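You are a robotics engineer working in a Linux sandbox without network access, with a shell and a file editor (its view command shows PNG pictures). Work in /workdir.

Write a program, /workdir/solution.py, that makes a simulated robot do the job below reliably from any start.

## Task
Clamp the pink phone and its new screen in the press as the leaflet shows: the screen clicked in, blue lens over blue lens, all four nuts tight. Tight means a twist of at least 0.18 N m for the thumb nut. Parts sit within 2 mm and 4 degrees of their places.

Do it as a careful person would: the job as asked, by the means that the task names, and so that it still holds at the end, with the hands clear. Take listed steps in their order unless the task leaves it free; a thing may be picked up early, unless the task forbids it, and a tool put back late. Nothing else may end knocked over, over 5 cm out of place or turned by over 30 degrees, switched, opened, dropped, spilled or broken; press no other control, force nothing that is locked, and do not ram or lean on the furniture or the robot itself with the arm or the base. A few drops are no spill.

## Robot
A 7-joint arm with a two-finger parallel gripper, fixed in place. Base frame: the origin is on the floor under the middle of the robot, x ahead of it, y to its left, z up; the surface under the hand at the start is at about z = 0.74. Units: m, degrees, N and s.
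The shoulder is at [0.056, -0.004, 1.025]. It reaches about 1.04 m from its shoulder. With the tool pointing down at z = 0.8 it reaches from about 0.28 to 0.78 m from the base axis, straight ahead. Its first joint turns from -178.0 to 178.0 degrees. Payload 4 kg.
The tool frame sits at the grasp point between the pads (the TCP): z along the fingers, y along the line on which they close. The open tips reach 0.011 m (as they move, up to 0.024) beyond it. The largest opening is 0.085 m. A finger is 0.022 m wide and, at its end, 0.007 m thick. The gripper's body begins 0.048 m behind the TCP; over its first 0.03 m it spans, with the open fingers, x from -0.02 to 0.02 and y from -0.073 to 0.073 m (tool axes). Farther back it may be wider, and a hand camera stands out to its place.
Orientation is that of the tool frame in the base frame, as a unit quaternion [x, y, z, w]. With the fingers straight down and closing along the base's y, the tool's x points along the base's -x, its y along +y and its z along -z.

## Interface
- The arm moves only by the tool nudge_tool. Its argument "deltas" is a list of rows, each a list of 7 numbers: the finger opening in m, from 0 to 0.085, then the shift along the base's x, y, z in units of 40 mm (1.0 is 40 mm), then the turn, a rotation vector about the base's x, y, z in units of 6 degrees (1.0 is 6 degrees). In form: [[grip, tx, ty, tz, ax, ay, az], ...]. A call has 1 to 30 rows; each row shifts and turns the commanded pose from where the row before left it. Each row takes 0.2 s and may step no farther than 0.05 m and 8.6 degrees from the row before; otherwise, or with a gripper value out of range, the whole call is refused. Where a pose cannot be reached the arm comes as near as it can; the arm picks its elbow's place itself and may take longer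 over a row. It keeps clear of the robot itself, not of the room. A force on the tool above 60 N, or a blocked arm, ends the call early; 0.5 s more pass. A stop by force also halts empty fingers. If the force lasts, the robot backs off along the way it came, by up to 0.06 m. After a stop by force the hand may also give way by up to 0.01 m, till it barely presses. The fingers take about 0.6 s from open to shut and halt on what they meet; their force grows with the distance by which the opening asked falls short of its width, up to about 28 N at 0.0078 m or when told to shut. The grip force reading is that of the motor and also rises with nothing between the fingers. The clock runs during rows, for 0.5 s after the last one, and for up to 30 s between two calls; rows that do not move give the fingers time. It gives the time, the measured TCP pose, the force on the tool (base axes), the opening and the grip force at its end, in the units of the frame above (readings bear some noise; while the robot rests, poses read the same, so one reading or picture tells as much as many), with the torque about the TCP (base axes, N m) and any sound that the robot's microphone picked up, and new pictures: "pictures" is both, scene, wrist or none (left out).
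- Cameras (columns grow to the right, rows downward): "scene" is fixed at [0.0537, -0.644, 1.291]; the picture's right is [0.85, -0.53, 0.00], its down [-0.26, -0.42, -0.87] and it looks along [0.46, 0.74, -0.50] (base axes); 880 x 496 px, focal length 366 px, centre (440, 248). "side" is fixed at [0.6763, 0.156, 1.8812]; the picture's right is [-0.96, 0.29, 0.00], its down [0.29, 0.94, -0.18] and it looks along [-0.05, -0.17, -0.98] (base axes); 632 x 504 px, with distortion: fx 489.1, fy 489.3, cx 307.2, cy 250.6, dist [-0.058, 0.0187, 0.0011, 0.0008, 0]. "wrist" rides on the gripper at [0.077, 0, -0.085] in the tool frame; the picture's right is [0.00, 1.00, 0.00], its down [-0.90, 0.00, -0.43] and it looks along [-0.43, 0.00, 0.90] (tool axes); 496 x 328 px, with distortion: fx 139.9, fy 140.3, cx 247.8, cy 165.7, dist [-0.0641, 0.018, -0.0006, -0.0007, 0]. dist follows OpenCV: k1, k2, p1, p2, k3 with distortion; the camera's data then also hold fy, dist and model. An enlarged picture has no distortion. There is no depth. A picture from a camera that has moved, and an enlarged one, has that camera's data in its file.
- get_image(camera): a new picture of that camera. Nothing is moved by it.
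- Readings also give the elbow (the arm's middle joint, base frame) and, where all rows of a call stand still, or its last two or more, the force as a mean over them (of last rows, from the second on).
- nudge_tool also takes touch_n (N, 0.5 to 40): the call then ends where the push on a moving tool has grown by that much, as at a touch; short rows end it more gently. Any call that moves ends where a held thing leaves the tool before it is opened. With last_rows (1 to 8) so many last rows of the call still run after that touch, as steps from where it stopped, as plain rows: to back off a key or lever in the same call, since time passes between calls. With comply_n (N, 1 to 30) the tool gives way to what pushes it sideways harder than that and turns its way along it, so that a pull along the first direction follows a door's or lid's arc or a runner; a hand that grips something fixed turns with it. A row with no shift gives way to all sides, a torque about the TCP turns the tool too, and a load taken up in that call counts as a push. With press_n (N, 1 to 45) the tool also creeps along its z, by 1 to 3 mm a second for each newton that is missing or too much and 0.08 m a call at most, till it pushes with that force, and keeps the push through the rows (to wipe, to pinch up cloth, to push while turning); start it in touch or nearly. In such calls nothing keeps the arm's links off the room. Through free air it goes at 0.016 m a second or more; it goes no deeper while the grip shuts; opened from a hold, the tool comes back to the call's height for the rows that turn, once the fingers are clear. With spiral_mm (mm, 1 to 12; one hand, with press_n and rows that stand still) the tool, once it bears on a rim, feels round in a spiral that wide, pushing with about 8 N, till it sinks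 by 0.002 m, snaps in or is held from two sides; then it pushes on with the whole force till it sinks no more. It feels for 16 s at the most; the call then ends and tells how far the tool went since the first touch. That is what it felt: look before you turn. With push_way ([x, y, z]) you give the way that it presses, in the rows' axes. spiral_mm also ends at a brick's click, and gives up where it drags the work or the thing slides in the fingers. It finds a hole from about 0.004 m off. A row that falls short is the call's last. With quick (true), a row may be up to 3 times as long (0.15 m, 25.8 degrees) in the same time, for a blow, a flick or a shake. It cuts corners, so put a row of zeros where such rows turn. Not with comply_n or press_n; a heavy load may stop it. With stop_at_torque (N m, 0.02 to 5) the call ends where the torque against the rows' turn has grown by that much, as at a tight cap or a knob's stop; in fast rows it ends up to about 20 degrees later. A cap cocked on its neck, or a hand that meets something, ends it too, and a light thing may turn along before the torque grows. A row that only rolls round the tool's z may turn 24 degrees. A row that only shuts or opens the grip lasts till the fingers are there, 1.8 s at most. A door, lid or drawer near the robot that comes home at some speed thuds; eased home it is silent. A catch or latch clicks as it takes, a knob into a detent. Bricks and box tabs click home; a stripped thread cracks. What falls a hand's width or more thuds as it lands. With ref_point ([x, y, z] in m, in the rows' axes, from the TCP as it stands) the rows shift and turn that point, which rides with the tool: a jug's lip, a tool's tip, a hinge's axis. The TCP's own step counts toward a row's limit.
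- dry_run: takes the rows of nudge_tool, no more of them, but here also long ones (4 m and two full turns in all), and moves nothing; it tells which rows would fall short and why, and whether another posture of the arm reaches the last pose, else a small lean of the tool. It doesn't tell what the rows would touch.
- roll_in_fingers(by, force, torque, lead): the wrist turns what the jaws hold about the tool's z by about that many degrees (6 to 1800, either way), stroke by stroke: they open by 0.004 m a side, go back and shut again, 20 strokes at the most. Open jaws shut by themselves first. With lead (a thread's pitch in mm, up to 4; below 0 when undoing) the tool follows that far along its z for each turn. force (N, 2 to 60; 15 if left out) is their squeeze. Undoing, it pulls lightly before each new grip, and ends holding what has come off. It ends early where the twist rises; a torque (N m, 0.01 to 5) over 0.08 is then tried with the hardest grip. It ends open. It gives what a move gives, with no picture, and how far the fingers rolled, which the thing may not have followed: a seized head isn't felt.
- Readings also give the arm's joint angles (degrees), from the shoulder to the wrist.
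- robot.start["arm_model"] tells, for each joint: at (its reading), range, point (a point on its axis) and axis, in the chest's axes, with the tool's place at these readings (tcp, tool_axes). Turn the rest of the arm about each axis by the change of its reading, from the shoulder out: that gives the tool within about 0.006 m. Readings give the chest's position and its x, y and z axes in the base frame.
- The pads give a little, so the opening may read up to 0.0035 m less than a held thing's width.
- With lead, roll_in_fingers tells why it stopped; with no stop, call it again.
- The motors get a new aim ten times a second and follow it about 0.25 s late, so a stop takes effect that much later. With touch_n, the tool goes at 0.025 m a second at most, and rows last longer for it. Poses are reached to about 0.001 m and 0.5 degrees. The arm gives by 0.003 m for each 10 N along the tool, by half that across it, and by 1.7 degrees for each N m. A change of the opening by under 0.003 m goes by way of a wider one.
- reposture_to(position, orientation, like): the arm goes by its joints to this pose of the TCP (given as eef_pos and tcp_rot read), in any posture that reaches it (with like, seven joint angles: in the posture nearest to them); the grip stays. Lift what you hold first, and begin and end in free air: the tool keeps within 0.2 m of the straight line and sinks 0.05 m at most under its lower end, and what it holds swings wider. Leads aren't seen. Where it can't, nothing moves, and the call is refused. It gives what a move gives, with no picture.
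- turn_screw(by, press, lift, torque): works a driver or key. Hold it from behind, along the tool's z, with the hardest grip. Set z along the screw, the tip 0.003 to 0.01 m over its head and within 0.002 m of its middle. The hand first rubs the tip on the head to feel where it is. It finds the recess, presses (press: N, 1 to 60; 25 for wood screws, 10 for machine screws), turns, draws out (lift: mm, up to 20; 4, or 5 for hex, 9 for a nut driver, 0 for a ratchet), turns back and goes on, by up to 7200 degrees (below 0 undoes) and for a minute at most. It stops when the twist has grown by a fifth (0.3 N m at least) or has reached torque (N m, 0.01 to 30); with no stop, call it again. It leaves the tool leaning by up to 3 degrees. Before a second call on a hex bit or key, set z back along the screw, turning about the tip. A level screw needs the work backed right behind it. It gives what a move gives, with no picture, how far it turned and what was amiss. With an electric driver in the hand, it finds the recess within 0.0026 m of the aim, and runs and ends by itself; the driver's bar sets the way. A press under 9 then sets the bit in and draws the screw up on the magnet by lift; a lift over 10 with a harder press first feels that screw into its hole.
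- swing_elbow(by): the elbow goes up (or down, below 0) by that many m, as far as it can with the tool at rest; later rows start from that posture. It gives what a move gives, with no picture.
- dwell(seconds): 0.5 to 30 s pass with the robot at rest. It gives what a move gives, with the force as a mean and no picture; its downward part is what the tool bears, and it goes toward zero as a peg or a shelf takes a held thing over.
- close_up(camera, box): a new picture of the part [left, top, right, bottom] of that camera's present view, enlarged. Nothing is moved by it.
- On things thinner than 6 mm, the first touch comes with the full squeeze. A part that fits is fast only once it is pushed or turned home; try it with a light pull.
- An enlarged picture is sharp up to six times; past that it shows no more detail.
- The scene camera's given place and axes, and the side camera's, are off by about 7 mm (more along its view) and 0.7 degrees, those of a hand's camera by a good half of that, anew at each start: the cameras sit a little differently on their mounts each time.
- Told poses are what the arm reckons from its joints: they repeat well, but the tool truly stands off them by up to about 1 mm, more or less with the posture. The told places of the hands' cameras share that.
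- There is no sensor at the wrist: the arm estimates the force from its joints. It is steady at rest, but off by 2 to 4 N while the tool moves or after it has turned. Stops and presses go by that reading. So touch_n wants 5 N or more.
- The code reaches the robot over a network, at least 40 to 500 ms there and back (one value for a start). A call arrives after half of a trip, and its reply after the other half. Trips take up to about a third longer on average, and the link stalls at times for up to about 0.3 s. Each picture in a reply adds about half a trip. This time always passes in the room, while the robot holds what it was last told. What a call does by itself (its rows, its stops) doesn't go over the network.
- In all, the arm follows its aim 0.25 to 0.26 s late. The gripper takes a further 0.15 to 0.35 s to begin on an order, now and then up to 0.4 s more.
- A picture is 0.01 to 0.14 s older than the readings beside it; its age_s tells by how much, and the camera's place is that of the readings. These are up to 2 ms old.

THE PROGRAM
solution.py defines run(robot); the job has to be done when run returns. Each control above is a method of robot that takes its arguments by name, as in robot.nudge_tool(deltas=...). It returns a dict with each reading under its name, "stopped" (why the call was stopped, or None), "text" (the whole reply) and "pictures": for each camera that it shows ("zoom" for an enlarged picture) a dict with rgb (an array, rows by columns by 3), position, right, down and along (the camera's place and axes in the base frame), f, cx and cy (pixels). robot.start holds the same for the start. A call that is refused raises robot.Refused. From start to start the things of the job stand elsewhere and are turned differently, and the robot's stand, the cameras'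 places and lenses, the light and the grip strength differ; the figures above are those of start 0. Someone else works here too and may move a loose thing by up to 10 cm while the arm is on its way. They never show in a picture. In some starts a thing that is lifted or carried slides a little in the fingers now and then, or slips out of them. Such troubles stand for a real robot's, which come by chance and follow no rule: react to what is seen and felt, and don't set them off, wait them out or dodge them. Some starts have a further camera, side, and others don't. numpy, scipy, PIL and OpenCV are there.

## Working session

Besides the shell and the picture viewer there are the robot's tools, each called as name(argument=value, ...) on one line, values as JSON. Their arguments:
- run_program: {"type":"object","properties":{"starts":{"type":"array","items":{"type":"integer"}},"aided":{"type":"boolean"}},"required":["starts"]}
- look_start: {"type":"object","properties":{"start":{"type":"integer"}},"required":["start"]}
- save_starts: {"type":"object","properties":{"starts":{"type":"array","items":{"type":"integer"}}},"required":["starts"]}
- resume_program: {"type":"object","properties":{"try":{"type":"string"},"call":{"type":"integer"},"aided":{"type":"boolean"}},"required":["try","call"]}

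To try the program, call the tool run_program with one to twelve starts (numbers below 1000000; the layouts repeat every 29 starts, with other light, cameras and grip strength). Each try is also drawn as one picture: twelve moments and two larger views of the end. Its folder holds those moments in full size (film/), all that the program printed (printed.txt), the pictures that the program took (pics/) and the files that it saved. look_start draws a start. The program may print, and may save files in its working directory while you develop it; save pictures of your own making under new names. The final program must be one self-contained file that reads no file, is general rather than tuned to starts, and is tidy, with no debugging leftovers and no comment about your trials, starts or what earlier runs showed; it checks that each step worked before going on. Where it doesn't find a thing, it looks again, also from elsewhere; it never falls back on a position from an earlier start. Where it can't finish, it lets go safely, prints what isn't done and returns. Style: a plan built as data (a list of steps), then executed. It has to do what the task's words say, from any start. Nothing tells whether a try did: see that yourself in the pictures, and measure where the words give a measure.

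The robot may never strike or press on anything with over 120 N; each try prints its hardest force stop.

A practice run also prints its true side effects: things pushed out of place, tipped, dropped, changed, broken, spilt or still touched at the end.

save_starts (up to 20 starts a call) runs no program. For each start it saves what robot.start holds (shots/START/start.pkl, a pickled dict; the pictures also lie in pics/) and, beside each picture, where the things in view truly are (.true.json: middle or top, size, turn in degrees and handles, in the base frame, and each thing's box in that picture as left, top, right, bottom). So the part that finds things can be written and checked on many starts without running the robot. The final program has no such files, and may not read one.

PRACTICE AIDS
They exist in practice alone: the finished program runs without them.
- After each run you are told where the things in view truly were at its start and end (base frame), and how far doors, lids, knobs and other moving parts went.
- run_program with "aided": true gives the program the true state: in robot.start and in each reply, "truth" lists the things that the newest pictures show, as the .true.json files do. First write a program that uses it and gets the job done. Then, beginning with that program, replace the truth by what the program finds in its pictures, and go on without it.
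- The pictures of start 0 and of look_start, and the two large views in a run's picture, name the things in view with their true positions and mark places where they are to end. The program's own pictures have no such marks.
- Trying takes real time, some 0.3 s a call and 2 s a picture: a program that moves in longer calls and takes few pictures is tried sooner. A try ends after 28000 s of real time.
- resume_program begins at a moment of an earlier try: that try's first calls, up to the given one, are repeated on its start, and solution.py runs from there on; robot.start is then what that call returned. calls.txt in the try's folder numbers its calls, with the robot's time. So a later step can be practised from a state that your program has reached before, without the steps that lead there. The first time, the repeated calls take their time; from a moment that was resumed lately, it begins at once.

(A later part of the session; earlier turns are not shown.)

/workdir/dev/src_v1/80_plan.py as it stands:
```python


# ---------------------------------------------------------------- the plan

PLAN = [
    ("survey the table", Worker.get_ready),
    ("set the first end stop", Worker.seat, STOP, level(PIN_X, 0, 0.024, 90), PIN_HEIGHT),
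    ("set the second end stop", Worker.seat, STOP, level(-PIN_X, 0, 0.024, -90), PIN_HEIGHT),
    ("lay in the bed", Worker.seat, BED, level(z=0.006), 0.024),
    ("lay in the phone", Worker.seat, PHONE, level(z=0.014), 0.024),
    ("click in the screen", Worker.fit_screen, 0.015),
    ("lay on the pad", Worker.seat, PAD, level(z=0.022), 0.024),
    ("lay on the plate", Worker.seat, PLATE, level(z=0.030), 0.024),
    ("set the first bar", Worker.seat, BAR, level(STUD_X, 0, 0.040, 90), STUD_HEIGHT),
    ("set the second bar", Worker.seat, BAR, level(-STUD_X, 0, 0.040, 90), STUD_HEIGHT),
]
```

```bash
cd /workdir; cat dev/src/50_fit.py
```

```text
# ---------------------------------------------------------------- finding and measuring things

AREA = (0.1, 1.05, -0.7, 0.85)      # x and y limits of what is searched


@dataclass(eq=False)
class Sighting:
    kind: Kind
    pose: np.ndarray
    fit: float = 0.0        # the share of its edges that the picture has, along or across it, whichever is less
    looks: float = 0.0      # how well its colours agree
    outline: float = 0.0    # the share of all its edges that the picture has

    @property
    def quality(self):
        return self.fit * self.looks

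    def stray(self, target):
        """How far, seen from above, any point of it lies from where it would be at the target."""
        angle = wrap(yaw_of(self.pose) - yaw_of(target), 360.0 if self.kind.lens else self.kind.period)
        sweep = 0.0 if self.kind is NUT else self.kind.radius * abs(np.radians(angle))
        return apart(self.pose, target) + sweep


def nudged(frame, change):
    """The frame after a shift and a turn along its own axes."""
    return frame @ pose(change[:3], turn(change[3:]))


class Edges:
    """Where a picture has edges across the edges that a thing would show at a given pose."""
    STEP = 0.5

    def __init__(self, view, kind, frame, spans, screen=None):
        eye = carry(inverse(frame), view.eye)
        facing = ((eye - kind.points) * kind.walls).sum(1) > 0
        world = carry(frame, kind.points)
        pixels = view.project(world)
        along = view.project(carry(frame, kind.points + 1e-4 * kind.ways)) - pixels
        along /= np.linalg.norm(along, axis=1, keepdims=True) + 1e-12
        outward = np.c_[-along[:, 1], along[:, 0]]
        drop = np.where(kind.role == "foot", 1.0, -1.0)[:, None] * UP * kind.thickness
        wall = np.abs(((view.project(carry(frame, kind.points + drop)) - pixels) * outward).sum(1))
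        keep = np.where(kind.role == "foot", facing, (kind.role != "top") | ~facing | (wall > 3))
        keep &= ~view.behind_hand(world) & (pixels > 3).all(1) & (pixels < np.array(view.rgb.shape[1::-1]) - 4).all(1)
        if screen:
            keep &= ~screen(view, world)
        self.view, self.points, self.ways = view, kind.points[keep], kind.ways[keep]
        self.telling = np.where(kind.role == "top", ~facing | (kind.thickness == 0), kind.role != "foot")[keep]
        self.weight = np.where(self.telling, 1.0, np.where((kind.role == "foot") & (wall < 6), 2.0, 0.3)[keep])
        self.tinted = self.telling & (kind.role[keep] != "mark")
        self.pixels, self.outward, along = pixels[keep], outward[keep], along[keep]
        sizes = np.array([1e-4] * 3 + [0.05] * 3)
        self.slopes = np.stack([((view.project(carry(nudged(frame, change), self.points)) - self.pixels)
                                 * self.outward).sum(1) for change in np.diag(sizes)], 1) / sizes
        if keep.any():
            self.reach = min(np.abs(self.slopes * spans).sum(1).max() + 4, 90)
            self.scan(kind, along)

    def scan(self, kind, along):
        self.offsets = np.arange(-np.ceil(self.reach) - 3, np.ceil(self.reach) + 3.1, self.STEP)
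        line = self.pixels[:, None] + self.offsets[:, None] * self.outward[:, None]
        colours = np.mean([self.view.sample(line + side * along[:, None]) for side in (-1.2, 0, 1.2)], 0)
        change = gaussian_filter1d(colours, 1.3, axis=1, order=1) / self.STEP
        light = gaussian_filter1d(colours.mean(2), 4, axis=1)
        self.contrast = np.nan_to_num(np.linalg.norm(change, axis=2))
        relative = np.nan_to_num(self.contrast / (light + 40))
        peaks = (self.contrast == maximum_filter1d(self.contrast, 5, axis=1)) & (relative > 0.012)
        self.strength = peaks * relative / (relative + 0.04)
        tint = np.nan_to_num(kind.colour(*hues(colours)))
        inner, outer = np.roll(tint, 3, 1), np.roll(tint, -3, 1)
        middle = len(self.offsets) // 2
        self.within, self.without = tint[:, middle - 6:middle + 1].max(1), tint[:, middle + 3:middle + 10].min(1)
        self.merit = self.strength * (0.4 + 0.3 * inner + 0.3 * np.clip(inner - outer, 0, 1))

    def votes(self, changes, slack):
        """For each change of the pose, the merit of the edges that come within the slack (pixels)."""
        near = self.merit.copy()
        for shift in 2 ** np.arange(int(np.log2(slack / self.STEP)) + 1):
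            padded = np.pad(near, ((0, 0), (shift, shift)))
            near = np.maximum(near, np.maximum(padded[:, 2 * shift:], padded[:, :-2 * shift])
                              - 0.6 * shift * self.STEP / slack)
        index = np.rint((changes @ self.slopes.T - self.offsets[0]) / self.STEP).astype(int)
        return near[np.arange(len(near)), np.clip(index, 0, near.shape[1] - 1)].sum(1)

    def nearest(self, slack):
        """Offset (pixels) and strength of the best edge near each point."""
        close = np.clip(1 - (self.offsets / slack) ** 2, 0, 1)
        rows, best = np.arange(len(self.merit)), np.clip((self.merit * close).argmax(1), 1, len(close) - 2)
        before, peak, after = (self.contrast[rows, best + side] for side in (-1, 0, 1))
        fine = np.clip(0.5 * (before - after) / np.minimum(before - 2 * peak + after, -1e-6), -1, 1)
        return self.offsets[best] + fine * self.STEP, self.strength[rows, best] * (close[best] > 0)


def edges_in(views, kind, frame, spans=np.zeros(6), screen=None):
    found = [Edges(view, kind, frame, spans, screen) for view in views]
    return [edges for edges in found if len(edges.points)]


def best_change(found, spans):
    """The change of pose within the spans that gathers most edges, by narrowing down random trials."""
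    random = np.random.default_rng(0)
    pixels = max(edges.reach for edges in found)
    kept, count = np.zeros((1, 6)), 2000 if spans[3:5].max() < 2 else 6000
    for width in (1.0, 0.3, 0.15, 0.08, 0.04, 0.02):
        trials = kept[random.integers(len(kept), size=count)] + random.uniform(-1, 1, (count, 6)) * spans * width
        trials = np.vstack([kept, np.clip(trials, -spans, spans)])
        votes = sum(edges.votes(trials, max(1.5, pixels * min(width, 0.5) / 3)) for edges in found)
        kept = trials[np.argsort(-votes)[:max(20, int(300 * width))]]
    return kept[0]


def measure(views, kind, guess, spans, leeway, screen=None):
    """Fit a thing to its edges.

    The spans tell how far to search, and the leeway how far the result may stray from the guess on
    the evidence of a few edges; both are shifts along and turns about the thing's own axes.
    `screen(view, points)` tells which points other things hide.
    """
    frame, spans, leeway = guess, np.array(spans, float), np.array(leeway, float)
    for share in (1.0, 0.25):
        found = edges_in(views, kind, frame, spans * share, screen)
        if not found:
            return Sighting(kind, guess)
        frame = nudged(frame, best_change(found, spans * share))
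    for slack in (3.5, 2.5, 2.0):
        found = edges_in(views, kind, frame, screen=screen)
        if not found:
            return Sighting(kind, guess)
        offsets, strength = (np.concatenate(values) for values in zip(*(edges.nearest(slack) for edges in found)))
        slopes = np.vstack([edges.slopes for edges in found])
        weight = strength * np.concatenate([edges.weight for edges in found])
        strayed = inverse(guess) @ frame
        strayed, change = np.r_[strayed[:3, 3], turn_of(strayed)], np.zeros(6)
        for scale in (slack / 2, slack / 4, slack / 6):
            robust = weight / (1 + ((slopes @ change - offsets) / scale) ** 2)
            change = np.linalg.solve(slopes.T * robust @ slopes + np.diag(leeway ** -2),
                                     slopes.T * robust @ offsets - strayed / leeway ** 2)
        frame = nudged(frame, change)
    met = ramp(strength, 0.15, 0.45) * ramp(-np.abs(slopes @ change - offsets), -1.6, -0.8)
    telling = np.concatenate([edges.telling for edges in found])
    ways = np.abs(np.vstack([edges.ways for edges in found]))
    sides = [ways[:, 0] * telling, np.hypot(ways[:, 1], ways[:, 2]) * telling]
    fit = min((met * side).sum() / max(side.sum(), 10) for side in sides)
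    frame = lens_ahead(views, kind, frame, screen)
    outline = (met * telling).sum() / max(telling.sum(), 10)
    return Sighting(kind, frame, fit, looks_of(views, kind, frame, found, screen), outline)


def colours_at(views, points, screen):
    """The colours of the points in each view, NaN where they are not seen."""
    colours = np.array([view.sample(view.project(points)[None])[0] for view in views])
    for row, view in zip(colours, views):
        row[view.behind_hand(points) | (screen(view, points) if screen else False)] = np.nan
    return colours


def mean_seen(values):
    values = values[np.isfinite(values)]
    return float(values.mean()) if values.size else 0.0


def lens_ahead(views, kind, frame, screen):
    """The frame, turned end for end if the lens and the speaker show at the other end, which should be blank."""
    if not kind.lens:
        return frame
    row = np.mgrid[0.0605:1:1, -0.02:0.02:27j, 0:1].reshape(3, -1).T
    ends = [frame, frame @ level(yaw=180)]
    logs = [np.log(colours_at(views, carry(end, row), screen) + 20) for end in ends]
    busy = [mean_seen(np.abs(values[:, 3:] - values[:, :-3])) for values in logs]
    return ends[int(busy[0] > 0 and busy[1] > busy[0] + 0.04)]


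def looks_of(views, kind, frame, found, screen):
    """How well the colours on a thing's face and on both sides of its edges agree with its kind."""
    colours = colours_at(views, carry(frame, kind.patch_points), screen)
    looks = ramp(mean_seen(kind.patch[1](*hues(colours))), 0.3, 0.8)
    looks *= ramp(mean_seen(np.concatenate([edges.within[edges.tinted] for edges in found])), 0.15, 0.6)
    if kind.colour not in (grey, white):
        looks *= ramp(-mean_seen(np.concatenate([edges.without[edges.tinted] for edges in found])), -0.9, -0.5)
    return float(looks)


def plainness(views, part, screen):
    """From 0 for a face with a pattern on it to 1 for a blank one."""
    points = part.kind.patch_points[part.kind.patch_points[:, :2].max(1) < 0.02]
    here, beside = (np.log(colours_at(views, carry(part.pose, points + (step, step, 0)), screen).mean(2) + 10)
                    for step in (0.0, 0.005))
    return ramp(-mean_seen(ramp(np.abs(here - beside), 0.15, 0.3)), -0.15, -0.05)


def top_view(view, height, area, cell):
    """The picture redrawn on a level plane: rows run along x and columns along y; NaN where unseen."""
    grid = np.mgrid[area[0]:area[1]:cell, area[2]:area[3]:cell].transpose(1, 2, 0)
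    points = np.dstack([grid, np.full(grid.shape[:2], height)])
    colours = view.sample(view.project(points))
    seen = np.isfinite(colours[..., 0])
    colours[seen] = np.where(view.behind_hand(points[seen])[:, None], np.nan, colours[seen])
    return colours, points


def likely_poses(view, kind, height, count):
    """Poses at that height where the outline and the colour of a kind match the picture best, with their scores."""
    cell, span = max(0.0022, kind.radius / 20), 1.45 * (view.eye[2] - height)
    x, y = view.eye[:2]
    area = max(AREA[0], x - span), min(AREA[1], x + span), max(AREA[2], y - span), min(AREA[3], y + span)
    colours, points = top_view(view, height, area, cell)
    seen = np.isfinite(colours[..., 0])
    colours = np.nan_to_num(colours)
    tint = (kind.patch[1](*hues(colours)) * seen).astype(np.float32)
    size = int(kind.radius / cell) + 2
    if tint.sum() < 10:
        return []
    if kind.lens:
        tint -= 0.1 * seen
    smooth = cv2.GaussianBlur(colours, (0, 0), 0.6)
    down, right = np.gradient(smooth, axis=(0, 1))
    energy = (down ** 2 + right ** 2).sum(2) + (0.05 * (smooth.mean(2) + 40)) ** 2
    grain = np.dstack([(down ** 2 - right ** 2).sum(2), 2 * (down * right).sum(2)]) / energy[..., None]
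    grain *= cv2.erode(seen.astype(np.uint8), np.ones((5, 5)))[..., None]
    left, top, width, rows = cv2.boundingRect((tint > 0.3).astype(np.uint8))
    window = np.s_[max(top - size, 0):top + rows + size, max(left - size, 0):left + width + size]
    layers = np.dstack([cv2.GaussianBlur(grain, (0, 0), 0.8), tint])[window].astype(np.float32)
    layers, points = np.pad(layers, ((size, size), (size, size), (0, 0))), points[window]
    yaws = np.arange(0, 360 if kind.lens else kind.period, max(4.0, np.degrees(2.2 * cell / kind.radius)))
    scores = np.array([cv2.matchTemplate(layers, template(kind, yaw, cell, size), cv2.TM_CCORR) for yaw in yaws])
    best, matches = scores.max(0), []
    while len(matches) < count and best.max() > 0.4:
        row, column = np.unravel_index(best.argmax(), best.shape)
        matches.append((best.max(), level(*points[row, column], yaws[scores[:, row, column].argmax()])))
        cv2.circle(best, (int(column), int(row)), int(0.02 / cell), 0.0, -1)
    return matches


def template(kind, yaw, cell, size):
    rotation = turn(UP * yaw)[:2, :2]
    result = np.zeros((2 * size + 1, 2 * size + 1, 3), np.float32)
    top = kind.role == "top"
    rows, columns = np.rint(kind.points[top, :2] @ rotation.T / cell + size).astype(int).T
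    walls = kind.walls[top, :2] @ rotation.T
    np.add.at(result, (rows, columns, 0), (walls[:, 0] ** 2 - walls[:, 1] ** 2) / top.sum())
    np.add.at(result, (rows, columns, 1), 2 * walls[:, 0] * walls[:, 1] / top.sum())
    mask = np.zeros(result.shape[:2], np.uint8)
    corners = (kind.patch[0] @ rotation.T / cell + size)[:, ::-1]
    cv2.fillPoly(mask, [np.rint(corners * 16).astype(np.int32)], 1, shift=4)
    result[..., 2] = 0.5 * mask / mask.sum()
    return result


def find(views, kind, heights, count, doubt, lean, screen=None):
    """Sightings of a kind with its top within `doubt` of one of the heights and leaning by `lean` at most."""
    matches = [(*match, view.eye) for view in views for match in likely_poses(view, kind, np.mean(heights), count + 2)]
    guesses = []
    for _, guess, eye in sorted(matches, key=lambda match: -match[0]):
        if all(Sighting(kind, guess).stray(other) > 0.012 for other, _ in guesses):
            guesses.append((guess, guess[:3, 3] - eye))
    spans = (0.007 + doubt, 0.007 + doubt, doubt, lean, lean, min(15.0, np.degrees(0.007 / kind.radius)))
    leeway = (0.02, 0.02, doubt / 2, 0.05 + lean, 0.05 + lean, 20.0)
    return [measure(views, kind, shifted(guess, ray * (height - guess[2, 3]) / ray[2]), spans, leeway, screen)
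            for guess, ray in guesses[:2 * count + 3] for height in heights]


def calibrate(camera, views, press):
    """Find how the camera sits on its mount, and the press, from pictures of the press."""
    def apply(values):
        camera.error = nudged(np.eye(4), values[:6])
        return press @ level(*values[6:])

    def misses(values):
        frame = apply(values)
        rows = [((edges.view.project(carry(frame, edges.points)) - edges.pixels) * edges.outward).sum(1) - offsets
                for edges, offsets, _ in matches]
        weights = [weight for _, _, weight in matches]
        return np.r_[np.concatenate(rows) * np.concatenate(weights), values / leeway]

    leeway = np.array([0.01] * 3 + [1.0] * 3 + [0.02, 0.02, 1e-5, 5.0])
    matches = []
    for view in views:
        seen = measure([view], PRESS, press, (0.015, 0.015, 0.012, 1.0, 1.0, 3.0), (0.02, 0.02, 0.02, 2.0, 2.0, 5.0))
        if seen.fit > 0.6:
            edges = Edges(view, PRESS, seen.pose, np.zeros(6))
            offsets, strength = edges.nearest(2.0)
            matches.append((edges, offsets, strength * edges.telling))
    if len(matches) < len(views) - 1:
        raise Trouble("the press is not clearly seen")
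    result = least_squares(misses, np.zeros(10), x_scale=[1e-3] * 3 + [0.1] * 3 + [1e-3] * 3 + [0.1],
                           loss="soft_l1", f_scale=0.5)
    if np.median(np.abs(result.fun)) > 0.8:
        raise Trouble("the pictures of the press do not agree")
    return apply(result.x)
```

```bash
cd /workdir; cat dev/src/60_bench.py dev/src/65_grip.py
```

```text
# ---------------------------------------------------------------- what is known of the table

TABLE_HEIGHT = 0.74
CORNERS = np.array([(1, 1), (-1, -1), (1, -1), (-1, 1)])
POSTS = np.array([((x - 0.003, y - 0.003, 0.0), (x + 0.003, y + 0.003, height))
                  for place, height in (((STUD_X, STUD_Y), STUD_HEIGHT), ((PIN_X, PIN_Y), PIN_HEIGHT))
                  for x, y in CORNERS * place])
POST_POINTS = np.vstack([np.mgrid[low[0]:high[0]:2j, low[1]:high[1]:2j, 0:high[2]:7j].reshape(3, -1).T
                         for low, high in POSTS])
KIT = {STOP: 2, BED: 1, PHONE: 1, SCREEN: 1, PAD: 1, PLATE: 1, BAR: 2, NUT: 4}


def distance_to(boxes, points):
    """The least distance between any of the points and any of the boxes."""
    outside = np.maximum(np.maximum(boxes[:, :1] - points, points - boxes[:, 1:]), 0.0)
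    return np.sqrt((outside ** 2).sum(2).min(initial=1.0))


def overlap(first, second):
    """Whether two things take up the same room."""
    points = carry(inverse(first.pose) @ second.pose, second.kind.solid)
    inside = np.zeros(len(points), bool)
    for low, high in first.kind.boxes:
        inside |= ((points > low + (0.002, 0.002, -0.008)) & (points < high + (-0.002, -0.002, 0.003))).all(1)
    return inside.mean() > 0.15


class Bench:
    """The press, the leaflet and the parts, as last seen."""

    def __init__(self):
        self.press = self.leaflet = self.bare = self.cells = self.border = None
        self.loose, self.seated, self.lost, self.spacers = [], [], [], []
        self.blanks = []        # where a part was looked for or gripped in vain

    @property
    def table(self):
        return self.press[2, 3] - PRESS.thickness

    def cover(self, but=None):
        """A function that tells which points are hidden by the things other than one."""
        things = [(self.press, POSTS)] + [(part.pose, part.kind.boxes + ((0, 0, 0), (0, 0, -0.0005)))
                                          for part in self.loose + self.seated if part is not but]
        if self.leaflet is not None:
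            things.append((self.leaflet @ pose(rotation=turn((LEAFLET.slope, 0, 0))),
                           LEAFLET.boxes + ((-0.004, -0.004, -0.004), (0.004, 0.004, 0.004))))

        def hidden(view, points):
            return np.any([view.hidden_by(frame, boxes, points) for frame, boxes in things], 0)
        return hidden

    def clearance(self, tools, boxes, but=None):
        """The least distance of boxes that ride with the tool from the things, and from the table."""
        points = np.vstack([carry(self.press, POST_POINTS), carry(self.press, PRESS.solid),
                            carry(self.leaflet, LEAFLET.solid)]
                           + [carry(part.pose, part.kind.solid) for part in self.loose + self.seated if part is not but])
        least = 1.0
        for tool in tools:
            local = carry(inverse(tool), points)
            least = min(least, distance_to(boxes, local[(np.abs(local[:, :2]) < 0.16).all(1)]))
            lowest = np.minimum(boxes[:, 0] * tool[2, :3], boxes[:, 1] * tool[2, :3]).sum(1) + tool[2, 3]
            least = min(least, lowest[4:].min() - self.table - SPACER)
        return least

    def map_table(self, views):
        """Note where the table is bare, going by its colour around the press."""
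        around = carry(self.press, edge_points(rectangle(0.26, 0.16), 0.005, False)[0] - UP * PRESS.thickness)
        own = np.nanmedian(np.array(hues(colours_at(views, around, None))[:2]).reshape(2, -1), 1)
        maps = [top_view(view, self.table, AREA, 0.005) for view in views]
        red, blue, _ = hues(np.array([colours for colours, _ in maps]))
        bare = (np.hypot(red - own[0], blue - own[1]) < 0.17).any(0).astype(np.uint8)
        _, labels, stats, _ = cv2.connectedComponentsWithStats(cv2.morphologyEx(bare, cv2.MORPH_OPEN, np.ones((3, 3))))
        self.bare, self.cells = labels == 1 + stats[1:, cv2.CC_STAT_AREA].argmax(), maps[0][1]
        self.border = cv2.convexHull(self.cells[self.bare][:, :2].astype(np.float32))

    def on_table(self, frame):
        return cv2.pointPolygonTest(self.border, (frame[0, 3], frame[1, 3]), True) > 0.005

    def on_press(self, part):
        return distance_to(PRESS.boxes, carry(inverse(self.press), carry(part.pose, part.kind.solid)) * (1, 1, 0)) == 0

    def as_laid_out(self, part):
        return abs(part.pose[2, 3] - part.kind.thickness - part.kind.rests - self.table) < 0.003

    def remeasure(self, views, part, guess, shift, lift, lean):
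        spin = min(15.0, np.degrees(min(shift, 0.008) / part.kind.radius))
        return measure(views, part.kind, guess, (shift, shift, lift, lean, lean, spin),
                       (0.02, 0.02, lift / 2, lean, lean, 20.0), self.cover(part))

    def study(self, views, part):
        """Measure a part that may lie anyhow near where it is thought to be."""
        flat = level(*part.pose[:3, 3], yaw_of(part.pose))
        trials = [(shifted(flat, UP * rise), 0.003, 0.3) for rise in (0.0, -SPACER, SPACER)]
        trials += [(shifted(flat, UP * rise) @ pose(rotation=turn((roll, 0, 0))), 0.008, 12.0)
                   for rise in (0.0, -SPACER, SPACER) for roll in (0, -18, 18)] + [(part.pose, 0.008, 8.0)]
        best = max((self.remeasure(views, part, guess, 0.015, lift, lean) for guess, lift, lean in trials),
                   key=lambda seen: seen.quality)
        return max(best, self.remeasure(views, part, best.pose, 0.003, 0.003, 4.0), key=lambda seen: seen.quality)

    def free_spots(self, part, shoulder):
        """Poses for a part in easy reach, the nearest first: the thin screen on a spacer, or on the bare table."""
        kind = part.kind
        if kind is SCREEN:
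            yield from (spacer @ level(z=kind.thickness, yaw=yaw) for spacer in self.spacers for yaw in (0, 180)
                        if all(other is part or apart(other.pose, spacer) > 0.06 for other in self.loose))
        room = cv2.distanceTransform(self.bare.astype(np.uint8), cv2.DIST_L2, 5) * 0.005
        spots = self.cells[::3, ::3][room[::3, ::3] > kind.radius + 0.015]
        spots = spots[np.abs(np.linalg.norm(spots[:, :2] - shoulder[:2], axis=1) - 0.52) < 0.13]
        for other in self.loose:
            if other is not part:
                away = np.linalg.norm(spots[:, :2] - other.pose[:2, 3], axis=1)
                spots = spots[away > kind.radius + other.kind.radius + 0.015]
        for spot in spots[np.argsort(np.linalg.norm(spots - part.pose[:3, 3], axis=1))]:
            for swing in (0, -30, 30, -60, 60):
                yield level(*spot[:2], self.table + kind.thickness, yaw_of(part.pose) + swing)

    def find_leaflet(self, views):
        face = np.mgrid[-0.2:0.2:9j, 0.01:0.31:7j, 0:1].reshape(3, -1).T
        ring = edge_points(rectangle(0.45, 0.352, at=(0.0, 0.161)), 0.04, False)[0]
        weights = np.r_[np.full(len(face), 1 / len(face)), np.full(len(ring), -1 / len(ring))]
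        places = np.mgrid[0.4:0.95:0.015, -0.4:0.6:0.02, self.table:1:1].reshape(3, -1).T
        best = []
        for yaw in range(-120, -59, 6):
            shape = carry(level(yaw=yaw), np.vstack([face, ring]) @ turn((LEAFLET.slope, 0, 0)).T)
            tints = np.array([white(*hues(view.sample(view.project(places[:, None] + shape)))) for view in views])
            scores = np.nansum(tints, 0) / np.maximum(np.isfinite(tints).sum(0), 1) @ weights
            best.append((scores.max(), *places[scores.argmax()], yaw))
        seen = measure(views, LEAFLET, level(*max(best)[1:]), (0.025, 0.02, 0.002, 2.0, 0.0, 6.0),
                       (0.05, 0.05, 0.002, 2.0, 0.2, 10.0))
        if seen.fit < 0.3:
            raise Trouble("the leaflet is not clearly seen")
        self.leaflet = seen.pose

    def missing(self):
        return {kind: count - sum(part.kind is kind for part in self.seated + self.loose) for kind, count in KIT.items()}

    def doubt(self, part):
        """Note that a part was not to be had where it was thought to be."""
        self.blanks.append(Sighting(part.kind, part.pose))
        part.fit = 0.0

    def trust(self, seen):
        """A sighting's quality, marked down if it has misled before or lies far from where the part was last."""
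        blanks = sum(blank.kind is seen.kind and seen.stray(blank.pose) < 0.012 for blank in self.blanks)
        away = min((apart(part.pose, seen.pose) for part in self.lost if part.kind is seen.kind), default=0.0)
        return (seen.quality + 0.1 * self.as_laid_out(seen)) * 0.7 ** blanks * (0.7 if away > 0.13 else 1.0)

    def admit(self, sightings, least):
        """Add to the loose parts the best sightings that are of a missing kind and have room where they are."""
        for seen in sorted(sightings, key=self.trust, reverse=True):
            others = [Sighting(PRESS, self.press)] + self.seated + self.loose
            if (self.missing()[seen.kind] and self.trust(seen) > least and seen.quality > 0.3 and self.on_table(seen.pose)
                    and not any(overlap(other, seen) or (other.kind is seen.kind and apart(other.pose, seen.pose) < 0.02)
                                for other in others)):
                self.loose.append(seen)

    def search(self, views, kind, supports, doubt, lean):
        """Sightings of a kind that rests that high above the table."""
        sightings = find(views, kind, np.add(supports, self.table + kind.thickness), KIT[kind], doubt, lean, self.cover())
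        for seen in sightings if kind is PLATE else ():     # it is as grey as the boards and their spacers
            seen.looks *= plainness(views, seen, self.cover())
            seen.looks *= 0.4 if any(apart(spacer, seen.pose) < 0.05 for spacer in self.spacers) else 1.0
        return sightings

    def take_stock(self, views):
        """Find the parts that are not yet in the press: as last seen, lying flat, or wherever they may have fallen."""
        self.lost, self.loose = self.loose + self.lost, []
        found = [self.remeasure(views, part, part.pose, 0.006, 0.002, 0.3) for part in self.lost]
        self.admit(found, 0.6)
        found += [Sighting(part.kind, part.pose, 0.7, 0.7) for part in self.lost if part.quality]
        for layers, doubt, lean, least in (([(0.0, SPACER)], 0.002, 0.0, 0.55),
                                           ([(0.005, 0.015, 0.025), (0.035, 0.045, 0.055)], 0.006, 10.0, 0.0)):
            found += [seen for kind, count in self.missing().items() if count for supports in layers
                      for seen in self.search(views, kind, supports, doubt, lean)]
            self.admit(found, least)
        self.lost = [part for part in self.lost if self.missing()[part.kind]]
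        self.spacers = self.spacers or [level(*part.pose[:2, 3], self.table + SPACER, yaw_of(part.pose))
                                        for part in self.loose if part.kind.radius > 0.06 and self.as_laid_out(part)]


# ---------------------------------------------------------------- ways to hold a part

@dataclass
class Grip:
    """A pinch across a part. The hand may lean about the line on which the fingers close, come in
    twisted, so that the part turns as they close, and take the part off its middle."""
    kind: Kind
    heading: float
    width: float
    lean: float = 0.0
    twist: float = 0.0
    along: float = 0.0

    @property
    def opening(self):
        return min(WIDEST, self.width + 0.014 + 0.05 * np.tan(np.radians(abs(self.twist))))

    @property
    def hold(self):
        """The tool in the part's frame once the fingers are shut."""
        rotation = turn(UP * self.heading) @ FINGERS_DOWN[:3, :3] @ turn((0, self.lean, 0))
        tip = np.array([self.along, 0.0, self.kind.hang - self.kind.thickness])
        return pose(tip - rotation[:, 2] * tip_reach(self.width), rotation)

    def tool(self, frame, table):
        """Where the tool takes a part that lies at this pose, its finger tips clear of the table if they can be."""
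        tool = frame @ level(yaw=self.twist) @ self.hold
        lowest = carry(tool, [(side * 0.011, 0, tip_reach(self.width)) for side in (-1, 1)])[:, 2].min()
        return shifted(tool, UP * max(0.0, table + min(0.004, frame[2, 3] - table - 0.0045) - lowest))


def upright_grips(kind):
    return [Grip(kind, heading, width) for heading, width in kind.grips]


def all_grips(kind):
    """The plainest first."""
    shifts = (0.0, -0.012, 0.012, -0.024, 0.024) if kind.period == 180 else (0.0,)
    grips = [Grip(kind, heading, width, lean, twist, along) for heading, width in kind.grips
             for lean in range(-54, 55, 3) for along in shifts
             for twist in ((0, -10, 10, -20, 20) if width < 0.025 else (0,))]
    return sorted(grips, key=lambda grip: abs(grip.lean) + 0.8 * abs(grip.twist) + 1500 * abs(grip.along))
```

```bash
cd /workdir; cat dev/src/70_work.py
```

```text
# ---------------------------------------------------------------- looking, moving and handling

def expect(stopped):
    if stopped:
        raise Trouble(f"the arm stopped short ({stopped})")


class Handler:
    """Finds parts, picks them up and sets them down."""

    def __init__(self, robot):
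        self.arm = Arm(robot)
        self.camera = Camera(robot, self.arm)
        self.bench = Bench()
        self.held = self.in_hand = self.width = None
        self.blocked = []       # poses of the tool that did not work out
        self.viewpoints = cycle(((0, 0.40, 0.57), (10, 0.34, 0.50), (-8, 0.36, 0.64), (4, 0.44, 0.45)))

    def travel(self, target):
        """Up, over the things and down to the target."""
        arm, bench = self.arm, self.bench
        boxes = hand_boxes(max(arm.grip, arm.opening))
        if self.held:
            points = carry(self.in_hand, self.held.kind.points)
            boxes = np.vstack([[(points.min(0), points.max(0))], boxes])
        for rise, pull in sorted(product((0.08, 0.115, 0.16, 0.22, 0.3), (0.0, 0.05, 0.1, 0.16)), key=sum):
            ups = [shifted(end, UP * max(0.0, bench.table + rise - end[2, 3])) for end in (arm.aim, target)]
            pulled = [shifted(up, -pull * turn(UP * arm.bearing(up[:3, 3]))[:, 0]) for up in ups]
            path = arm.sweep_path([ups[0], *pulled, ups[1]] if pull else ups)
            if bench.clearance(path, boxes, self.held) > 0.012:
                break
        else:
            raise Trouble("there is no free way for the hand")
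        expect(arm.line(ups[0]) or arm.follow(path) or arm.line(target) or arm.rest(1))
        arm.trim()

    def room(self, tool, opening, but=None):
        """The hand's clearance as it comes down to this pose; negative if it cannot get there."""
        if not self.arm.can_reach(tool) or any(np.abs(tool - other).max() < 0.006 for other in self.blocked):
            return -1.0
        return self.bench.clearance([shifted(tool, UP * rise) for rise in (0.0, 0.02, 0.04, 0.07)],
                                    hand_boxes(opening), but)

    def feel_top(self, frame, within=0.005):
        """How far above this pose the shut finger tips, which hover over it, meet a surface."""
        arm = self.arm
        tool = level(*frame[:2, 3], frame[2, 3] + tip_reach(0.0), yaw_of(arm.aim)) @ FINGERS_DOWN
        arm.set_grip(0.0)
        expect(arm.line(shifted(tool, UP * (within + 0.004)), 0.005, touch_n=10))
        touched = arm.lower(tool[2, 3] - within - 0.004)
        height = arm.pose[2, 3] - tool[2, 3]
        arm.lift(0.03)
        if not touched:
            raise Trouble("there is nothing to be felt where it should be")
        return height

    # -- looking

    def lookouts(self):
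        """Poses from which the camera overlooks the table, other ones at each call."""
        swing, height, distance = next(self.viewpoints)
        tools = []
        for bearing in range(swing - 42, swing + 40, 20):
            facing = turn(UP * bearing)
            position = np.r_[self.arm.shoulder[:2], TABLE_HEIGHT + height] + distance * facing[:, 0]
            rotation = facing @ turn((0, -10, 0)) @ turn(UP * 90) @ FINGERS_DOWN[:3, :3]
            tools.append(self.camera.tool_for(position, rotation))
        return tools

    def survey(self, tools):
        views = []
        for tool in tools:
            self.arm.sweep(tool)
            self.arm.rest(1)
            views.append(self.camera.look_wide())
        return views

    def look_round(self):
        tools = self.lookouts()
        self.arm.grip = WIDEST
        self.travel(tools[0])
        views = self.survey(tools)
        self.bench.map_table(views)
        self.bench.take_stock(views)

    def inspect(self, part, shift, lift, lean):
        """Measure a part that lies within these bounds of where it is thought to be."""
        view = self.camera.look_at(carry(part.pose, part.kind.points), 0.006 + shift)
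        return self.bench.remeasure([view], part, part.pose, shift, lift, lean)

    def locate(self, part):
        """Measure the loose part under the hand; if it lies higher, lower or askew, from several sides."""
        arm, bench = self.arm, self.bench
        around, above = carry(part.pose, part.kind.points), shifted(arm.aim, UP * 0.04)
        views = [self.camera.look_at(around, 0.02)]
        seen = bench.remeasure(views, part, part.pose, 0.015, 0.002, 0.3)
        if seen.quality < 0.75 or not bench.as_laid_out(seen):
            expect(arm.line(above))
            for aside in ((-0.02, 0.06, 0), (-0.07, 0, 0), (-0.02, -0.06, 0)):
                tool = shifted(above, turn(UP * arm.bearing(above[:3, 3])) @ aside)
                if self.room(tool, arm.grip) > 0.006:
                    expect(arm.line(tool) or arm.rest(1))
                    views.append(self.camera.look_at(around, 0.025))
            expect(arm.line(above))
            seen = bench.study(views, part)
        if seen.quality < 0.4:
            bench.doubt(part)
            raise Trouble(f"the {part.kind.name} is not where it was seen")
        return seen.pose

    def look_in_hand(self):
        """Measure the held part, which may have slid, and the press in one picture; returns the press."""
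        arm, bench, part = self.arm, self.bench, self.held
        part.pose = arm.pose @ self.in_hand
        view = self.camera.look_at(np.vstack([carry(part.pose, part.kind.points),
                                              carry(bench.press, PRESS.points)]), 0.005)
        across = np.abs(self.in_hand[1, :2]) if part.kind is not NUT else np.zeros(2)
        slight = np.r_[0.004 - 0.003 * across, 0.002, 0.5 + 2 * across, 1.0]
        large = np.r_[0.012 - 0.011 * across, 0.007, 0.5 + 12 * across, 1.0]
        firm, slid = (measure([view], part.kind, part.pose, spans, leeway, bench.cover(part)) for spans, leeway in
                      ((slight, np.r_[0.002 - 0.001 * across, 0.0007, 0.25 + 0.5 * across, 0.5]), (large, large / 2)))
        seen = slid if slid.outline > firm.outline + 0.1 else firm
        if seen.outline * seen.looks < 0.35 or seen.pose[:3, 0] @ part.pose[:3, 0] < 0:
            raise Trouble(f"the {part.kind.name} does not lie in the fingers as expected")
        part.pose, self.in_hand = seen.pose, inverse(view.tool) @ seen.pose
        tips = carry(inverse(self.in_hand), UP * tip_reach(self.width))
        if tilt_of(self.in_hand) > 6 or np.linalg.norm(tips[:2]) > 0.014 or tips[2] < -part.kind.thickness - 0.004:
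            raise Trouble(f"the {part.kind.name} has slid too far in the fingers")
        press = measure([view], PRESS, bench.press, (0.002, 0.002, 0.001, 0, 0, 0.5),
                        (0.001, 0.001, 0.0003, 0.05, 0.05, 0.3), bench.cover())
        return press.pose if press.fit > 0.4 else bench.press

    # -- picking up

    def pick(self, part, grip):
        """Take the part up; False if a close look shows that the grip has to be chosen anew."""
        arm, bench, kind = self.arm, self.bench, part.kind
        arm.grip = grip.opening
        planned = grip.tool(part.pose, bench.table)
        self.travel(shifted(planned, UP * (kind.thickness + 0.025)))
        before, part.pose = part.pose, self.locate(part)
        flip = 180.0 * (part.pose[:3, 0] @ before[:3, 0] < 0)
        tool = grip.tool(part.pose @ level(yaw=flip), bench.table)
        shift, rotation = gap(planned, tool)
        if np.linalg.norm(shift) > 0.008 or np.linalg.norm(rotation[:2]) > 4:
            return False
        self.blocked.append(planned)
        expect(arm.line(shifted(tool, UP * (kind.thickness + 0.02))))
        if arm.lower(tool[2, 3], 0.004, 10) or arm.settle(tool, 0.0, 0.0008):
            raise Trouble(f"the fingers met something on their way to the {kind.name}")
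        tool = arm.pose
        arm.set_grip(grip.width - 0.009)
        tool[2, 3] = arm.pose[2, 3]     # the tips may bear on the table as they close
        self.held, self.width, self.in_hand = part, grip.width, inverse(tool) @ part.pose @ level(yaw=grip.twist)
        if not self.holds():
            bench.doubt(part)
        self.check_hold()
        part.fit = 0.0      # from here on its place is unknown, should it fall
        self.blocked.pop()
        expect(arm.lift(0.03))
        self.check_hold()
        return True

    def holds(self):
        return self.held is not None and -0.005 < self.arm.opening - self.width < 0.002

    def check_hold(self):
        if not self.holds():
            raise Trouble(f"the {self.held.kind.name} is not in the fingers")

    def upright_way(self, part, frame, goals):
        """The best upright grip on a part at this pose, with the goal that it can be brought to."""
        arm, ways = self.arm, []
        for grip in upright_grips(part.kind):
            tool = grip.tool(frame, self.bench.table)
            room = self.room(tool, grip.opening, part)
            for goal in goals:
                if room > 0.003 and arm.can_reach(goal @ grip.hold):
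                    roll = abs(arm.split(tool)[1]) + abs(arm.split(goal @ grip.hold)[1])
                    ways.append((roll / 100 - min(room, 0.01) * 300 + grip.width * 20, len(ways), grip, goal))
        return min(ways)[2:] if ways else None

    def any_grip(self, part):
        for least, grip in product((0.003, 0.0005), all_grips(part.kind)):
            if self.room(grip.tool(part.pose, self.bench.table), grip.opening, part) > least:
                return grip
        self.blocked = []
        raise Trouble(f"the {part.kind.name} cannot be reached")

    def fetch(self, kind, goals):
        """Take a part of this kind with the hand upright, by way of a handier spot if need be."""
        bench = self.bench
        parts = [part for part in bench.loose if part.kind is kind]
        if not parts:
            raise Trouble(f"no {kind.name} is to be seen")
        part = min(parts, key=lambda part: (not bench.on_press(part), not self.upright_way(part, part.pose, goals),
                                            np.linalg.norm(part.pose[:3, 3] - self.arm.shoulder)))
        for _ in range(6):
            grip, goal = self.upright_way(part, part.pose, goals) or (self.any_grip(part), None)
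            if self.pick(part, grip):
                if goal is not None:
                    return goal
                self.put_aside(lambda spot: self.upright_way(part, spot, goals))
        raise Trouble(f"the {kind.name} cannot be taken upright")

    # -- setting down

    def let_go(self):
        arm = self.arm
        if self.held:
            self.held.pose, self.held = arm.pose @ self.in_hand, None
        arm.set_grip(arm.opening + 0.011)
        arm.lift(0.035)
        arm.aim = arm.pose

    def put_aside(self, suits=lambda spot: True):
        arm, part = self.arm, self.held
        for spot in self.bench.free_spots(part, arm.shoulder):
            tool = spot @ inverse(self.in_hand)
            if self.room(tool, self.width + 0.01, part) > 0.003 and suits(spot):
                break
        else:
            raise Trouble(f"there is no room to put the {part.kind.name} down")
        self.travel(shifted(tool, UP * 0.025))
        self.check_hold()
        if not arm.lower(tool[2, 3] - 0.005, 0.002) or arm.pose[2, 3] - tool[2, 3] > 0.008:
            self.blocked.append(tool)
            raise Trouble(f"the spot for the {part.kind.name} is not as it was seen")
        self.let_go()
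        part.pose, part.fit = spot, 1.0

    def free_hand(self):
        """Set down whatever is in the fingers, aside or else where it is, and rise."""
        arm = self.arm
        arm.rest(1)
        for _ in range(3):
            if self.holds():
                try:
                    self.put_aside()
                except Trouble:
                    arm.lift(0.02)
        if arm.opening > arm.grip + 0.003:
            arm.lower(self.bench.table, 0.003)
        self.let_go()
```

```bash
cd /workdir; cat dev/src/75_build.py dev/src/80_plan.py
```

```text
# ---------------------------------------------------------------- the steps of the job

NUT_SET = 0.0592        # the top of a nut above the press where its thread begins
NUT_FLATS = 0.0249      # the fingers shut to less than this on a nut's flats


def screwed(frame, by):
    """The frame after it has been turned that far down an upright thread."""
    return pose(frame[:3, 3] - UP * THREAD_PITCH * by / 360, turn(-UP * by) @ frame[:3, :3])


class Worker(Handler):
    """Each step raises Trouble unless it is seen or felt to have worked, and may then be begun again."""

    def get_ready(self):
        """Find the press, calibrate the camera on it, feel its height, and find the leaflet and the parts."""
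        arm, bench, camera = self.arm, self.bench, self.camera
        tools = self.lookouts()
        arm.grip = WIDEST
        arm.command("reposture_to", position=tools[0][:3, 3].tolist(),
                    orientation=Rotation.from_matrix(tools[0][:3, :3]).as_quat().tolist(),
                    like=[arm.bearing(tools[0][:3, 3]), 35, 0, 60, 0, 80, 90])
        views = self.survey(tools)
        top = TABLE_HEIGHT + PRESS.thickness
        seen = max((sighting for view in views for sighting in find([view], PRESS, [top], 1, 0.01, 0.5)),
                   key=lambda sighting: sighting.quality, default=None)
        if not seen or seen.quality < 0.4:
            raise Trouble("the press is not seen")
        press = level(*seen.pose[:2, 3], top, wrap(yaw_of(seen.pose) + 90, 180) - 90)
        close = []
        for x, y, height, heading in ((0.05, -0.06, 0.16, 180), (0.03, 0.02, 0.11, 180), (0.06, -0.06, 0.11, 90),
                                      (-0.06, -0.06, 0.13, 90), (-0.05, -0.06, 0.16, 0), (-0.03, 0.02, 0.11, 0)):
            arm.sweep(press @ level(x, y, height, heading) @ FINGERS_DOWN)
            arm.rest(1)
            close.append(camera.look_at(carry(press, PRESS.points), 0.025))
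        press = calibrate(camera, close, press)
        arm.line(press @ level(z=0.1) @ FINGERS_DOWN)
        press = shifted(press, UP * self.feel_top(press, 0.01))
        arm.lift(0.05)
        bench.press = calibrate(camera, close, press)
        bench.map_table(views)
        bench.find_leaflet(views)
        bench.take_stock(views)

    def recover(self):
        """After a mishap, empty the hand and see where everything is now."""
        if self.bench.leaflet is None:
            self.arm.lift(max(0.0, TABLE_HEIGHT + 0.2 - self.arm.aim[2, 3]))
        else:
            self.free_hand()
            self.look_round()

    # -- building up the stack

    def line_up(self, place, rise):
        """Hold the part that high above its place in the press; returns the tool's pose with the part home."""
        expect(self.arm.line(shifted(self.bench.press @ place @ inverse(self.in_hand), UP * rise), 0.01))
        self.check_hold()
        return self.look_in_hand() @ place @ inverse(self.in_hand)

    def insert(self, kind, place, rim, short=0.0):
        """Fetch a part, lower it past the rim to its place, or at most `short` of it, and let it go."""
        arm, press = self.arm, self.bench.press
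        turns = [0.0] if kind.lens else np.arange(0.0, 360.0, kind.period)
        place = inverse(press) @ self.fetch(kind, [press @ place @ level(yaw=yaw) for yaw in turns])
        part, bottom = self.held, place[2, 3] - kind.thickness
        over, enough = STUD_HEIGHT + 0.02 - bottom, short + min(0.003, (rim - bottom) / 2)
        self.travel(shifted(press @ place @ inverse(self.in_hand), UP * over))
        self.line_up(place, over)
        for attempt in range(6):
            home = self.line_up(place, rim - bottom + 0.005)
            arm.settle(shifted(home, UP * (rim - bottom + 0.0018)), 0.0 if kind is NUT else kind.radius)
            arm.lower(home[2, 3] - 0.004)
            self.check_hold()
            if attempt and arm.pose[2, 3] - home[2, 3] > enough:
                arm.rest(2, press_n=12, spiral_mm=3)
                self.check_hold()
            if arm.pose[2, 3] - home[2, 3] <= enough:
                self.let_go()
                return part
            arm.lift(home[2, 3] + rim - bottom + 0.01 - arm.pose[2, 3], 0.003)
            arm.aim = arm.pose
        raise Trouble(f"the {kind.name} does not go into its place")

    def hover(self, part, target):
        """Hold the open hand over a place in the press, and return what lies about there."""
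        grip, _ = self.upright_way(part, shifted(target, UP * 0.05), [target]) or (None, None)
        if grip is None:
            raise Trouble("the hand cannot get over the press")
        self.arm.grip = grip.opening
        self.travel(shifted(target @ grip.hold, UP * 0.04))

    def seen_at(self, part, target):
        seen = self.inspect(part, 0.004, 0.002, 1.0)
        return seen.outline * seen.looks > 0.3 and seen.stray(target) < 0.004

    def seat(self, kind, place, rim):
        """Put a part in its place, unless it has fallen there."""
        bench = self.bench
        target, slack = bench.press @ place, min(0.002, (rim - place[2, 3] + kind.thickness) / 3)
        part = next((part for part in bench.loose if part.kind is kind and part.stray(target) < 0.008), None)
        if part:
            self.hover(part, target)
        if not (part and self.seen_at(part, target) and self.feel_top(target, 0.012) < slack):
            part = self.insert(kind, place, rim)
            if not self.seen_at(part, target) or (kind in (BED, PAD, PLATE) and self.feel_top(target, 0.012) > slack):
                raise Trouble(f"the {kind.name} does not sit in its place")
        part.pose = target
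        bench.loose.remove(part)
        bench.seated.append(part)

    def coax(self, part, target):
        """Slide a part to its place under two finger tips and push it down; returns how high it then stands."""
        arm, spread = self.arm, 0.025
        top = level(*part.pose[:2, 3], part.pose[2, 3] + tip_reach(spread), yaw_of(arm.aim)) @ FINGERS_DOWN
        slide = level(*target[:2, 3], 0, yaw_of(target)) @ inverse(level(*part.pose[:2, 3], 0, yaw_of(part.pose)))
        arm.set_grip(spread)
        expect(arm.line(shifted(top, UP * 0.006), 0.005, touch_n=10))
        arm.lower(target[2, 3] + tip_reach(spread) - 0.005)
        arm.lift(-0.002)
        goal = (slide @ arm.pose)[:3, 3]
        arm.line(slide @ arm.aim, 0.0005)
        for _ in range(4):
            behind = (goal - arm.pose[:3, 3]) * (1, 1, 0)
            if np.linalg.norm(behind) > 0.0003:
                arm.line(shifted(arm.aim, behind), 0.0005)
        arm.lift(-0.008, 0.001)
        height = arm.pose[2, 3] - tip_reach(spread) - target[2, 3]
        arm.lift(0.012, 0.002)
        arm.grip = 0.07
        arm.lift(0.033, 0.005)
        arm.aim = arm.pose
        return height

    def clicked(self):
        return self.arm.heard.rfind("snap") > self.arm.heard.rfind("pop")

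    def fit_screen(self, height):
        """Lay the screen on the phone, lens over lens, and press it till it clicks."""
        arm, bench = self.arm, self.bench
        phone = bench.seated[-1]
        screen = next((part for part in bench.loose if part.kind is SCREEN and part.stray(phone.pose) < 0.02), None)
        if screen:
            self.hover(screen, phone.pose)
        else:
            self.hover(phone, phone.pose)
            seen = self.inspect(phone, 0.002, 0.0003, 0.1)
            if seen.stray(phone.pose) > 0.004:
                raise Trouble("the phone does not lie as it should")
            phone.pose, arm.heard = seen.pose, ""
        target = level(*phone.pose[:2, 3], bench.press[2, 3] + height, yaw_of(phone.pose))
        screen = screen or self.insert(SCREEN, inverse(bench.press) @ target, 0.024, 0.004)
        for _ in range(8):
            seen = self.inspect(screen, 0.004, 0.002, 1.0)
            if seen.quality < 0.3 or seen.stray(target) > 0.02:
                raise Trouble("the screen does not lie on the phone, lens over lens")
            screen.pose = seen.pose
            if self.coax(screen, target) < 0.001 and self.clicked():
                bench.loose.remove(screen)
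                bench.seated.append(screen)
                return
        raise Trouble("the screen does not click in")

    # -- clamping

    def reach_nut(self, nut):
        """Bring the open fingers round a nut on its stud, square to its flats and with room to roll."""
        arm = self.arm
        grip = min(upright_grips(NUT)[::2], key=lambda grip: abs(arm.split(nut.pose @ grip.hold)[1] - 50))
        tool, arm.grip = nut.pose @ grip.hold, grip.opening
        self.travel(shifted(tool, UP * 0.018))
        if arm.lower(tool[2, 3], 0.003, 10) or arm.settle(tool, 0.0, 0.0008):
            raise Trouble("the fingers met something on their way to the nut")

    def screw_on(self, place, stud):
        """Set a nut on a stud and spin it down till it is felt to stand just clear of the bar."""
        arm, bench = self.arm, self.bench
        target = bench.press @ place
        if not any(part.kind is NUT and part.stray(target) < 0.008 for part in bench.seated):
            self.seat(NUT, level(*place[:2, 3], NUT_SET), stud)
        nut = bench.seated[-1]
        for _ in range(12):
            strokes = min(4, round((nut.pose[2, 3] - target[2, 3]) / THREAD_PITCH * 3))
            if strokes > 0:
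                self.reach_nut(nut)
                opening = arm.grip
                arm.command("roll_in_fingers", by=120 * strokes, lead=THREAD_PITCH * 1000, torque=0.08)
                nut.pose = screwed(nut.pose, arm.reading["fingers rolled"])
                arm.set_grip(opening)
                continue
            arm.lift(0.025)
            height = self.feel_top(target, 0.008)
            if height < -0.002:
                break
            if height < 0.0006:
                return
            nut.pose[2, 3] = target[2, 3] + height
        bench.loose.append(bench.seated.pop())
        raise Trouble("the nut does not run down its thread")

    def twist(self, nut):
        """Turn a nut on a little with the hardest grip. True if it holds so fast that its corners
        force the fingers off its flats, which takes about 0.4 N m."""
        arm = self.arm
        self.reach_nut(nut)
        opening = arm.grip
        arm.set_grip(0.0)
        narrowest, forced = arm.opening, False
        for _ in range(3):
            expect(arm.line(screwed(arm.aim, 10)))
            nut.pose, narrowest = screwed(nut.pose, 10), min(narrowest, arm.opening)
            forced = narrowest < NUT_FLATS and arm.opening > narrowest + 0.0007
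            if forced:
                break
        arm.set_grip(opening)
        return forced

    def tighten(self):
        """Go round the nuts crosswise, a little at a time, so that the load on the screen stays even."""
        slack = [part for part in self.bench.seated if part.kind is NUT]
        for _ in range(36):
            slack = [nut for nut in slack if not self.twist(nut)]
        if slack:
            raise Trouble("a nut does not come tight")

    def check_click(self, height):
        """If the screen was last heard to pop out, press on the stack till it snaps in again."""
        arm = self.arm
        if not self.clicked():
            tool = self.bench.press @ level(z=height + tip_reach(0.0), yaw=90) @ FINGERS_DOWN
            arm.set_grip(0.0)
            self.travel(shifted(tool, UP * 0.01))
            arm.lower(tool[2, 3] - 0.012, touch_n=30)
            arm.lift(0.04)
        if not self.clicked():
            raise Trouble("the screen has popped out")

    def withdraw(self):
        self.arm.grip = WIDEST
        self.travel(self.lookouts()[2])


# ---------------------------------------------------------------- the plan

STUDS = CORNERS * (STUD_X, STUD_Y)      # in crosswise order

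# A place is the pose of a part's top face in the press; after it comes the height of the rim to be passed.
PLAN = [
    ("survey the table", Worker.get_ready),
    ("set the first end stop", Worker.seat, STOP, level(PIN_X, 0, 0.024, 90), PIN_HEIGHT),
    ("set the second end stop", Worker.seat, STOP, level(-PIN_X, 0, 0.024, -90), PIN_HEIGHT),
    ("lay in the bed", Worker.seat, BED, level(z=0.006), STOP.thickness),
    ("lay in the phone", Worker.seat, PHONE, level(z=0.014), STOP.thickness),
    ("click in the screen", Worker.fit_screen, 0.015),
    ("lay on the pad", Worker.seat, PAD, level(z=0.022), STOP.thickness),
    ("lay on the plate", Worker.seat, PLATE, level(z=0.030), STOP.thickness),
    ("set the first bar", Worker.seat, BAR, level(STUD_X, 0, 0.040, 90), STUD_HEIGHT),
    ("set the second bar", Worker.seat, BAR, level(-STUD_X, 0, 0.040, 90), STUD_HEIGHT),
    *((f"screw on nut {number}", Worker.screw_on, level(*stud, 0.0545), STUD_HEIGHT) for number, stud in enumerate(STUDS, 1)),
    ("tighten the nuts", Worker.tighten),
    ("check the screen's click", Worker.check_click, 0.030),
    ("take the hand away", Worker.withdraw),
]
ATTEMPTS = 6


def carry_out(robot, worker, title, action, *arguments):
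    """Do one step, looking round and beginning again after a mishap; True if it got done."""
    for attempt in range(ATTEMPTS):
        try:
            if attempt:
                worker.recover()
            action(worker, *arguments)
            return True
        except (Trouble, robot.Refused) as trouble:
            print(f"{title}: {trouble}")
    return False


def run(robot):
    worker = Worker(robot)
    for number, step in enumerate(PLAN):
        if not carry_out(robot, worker, *step):
            carry_out(robot, worker, "let go", Worker.recover)
            print("Not done:", "; ".join(title for title, *_ in PLAN[number:]))
            return
    print("The phone and its screen are clamped in the press.")
```

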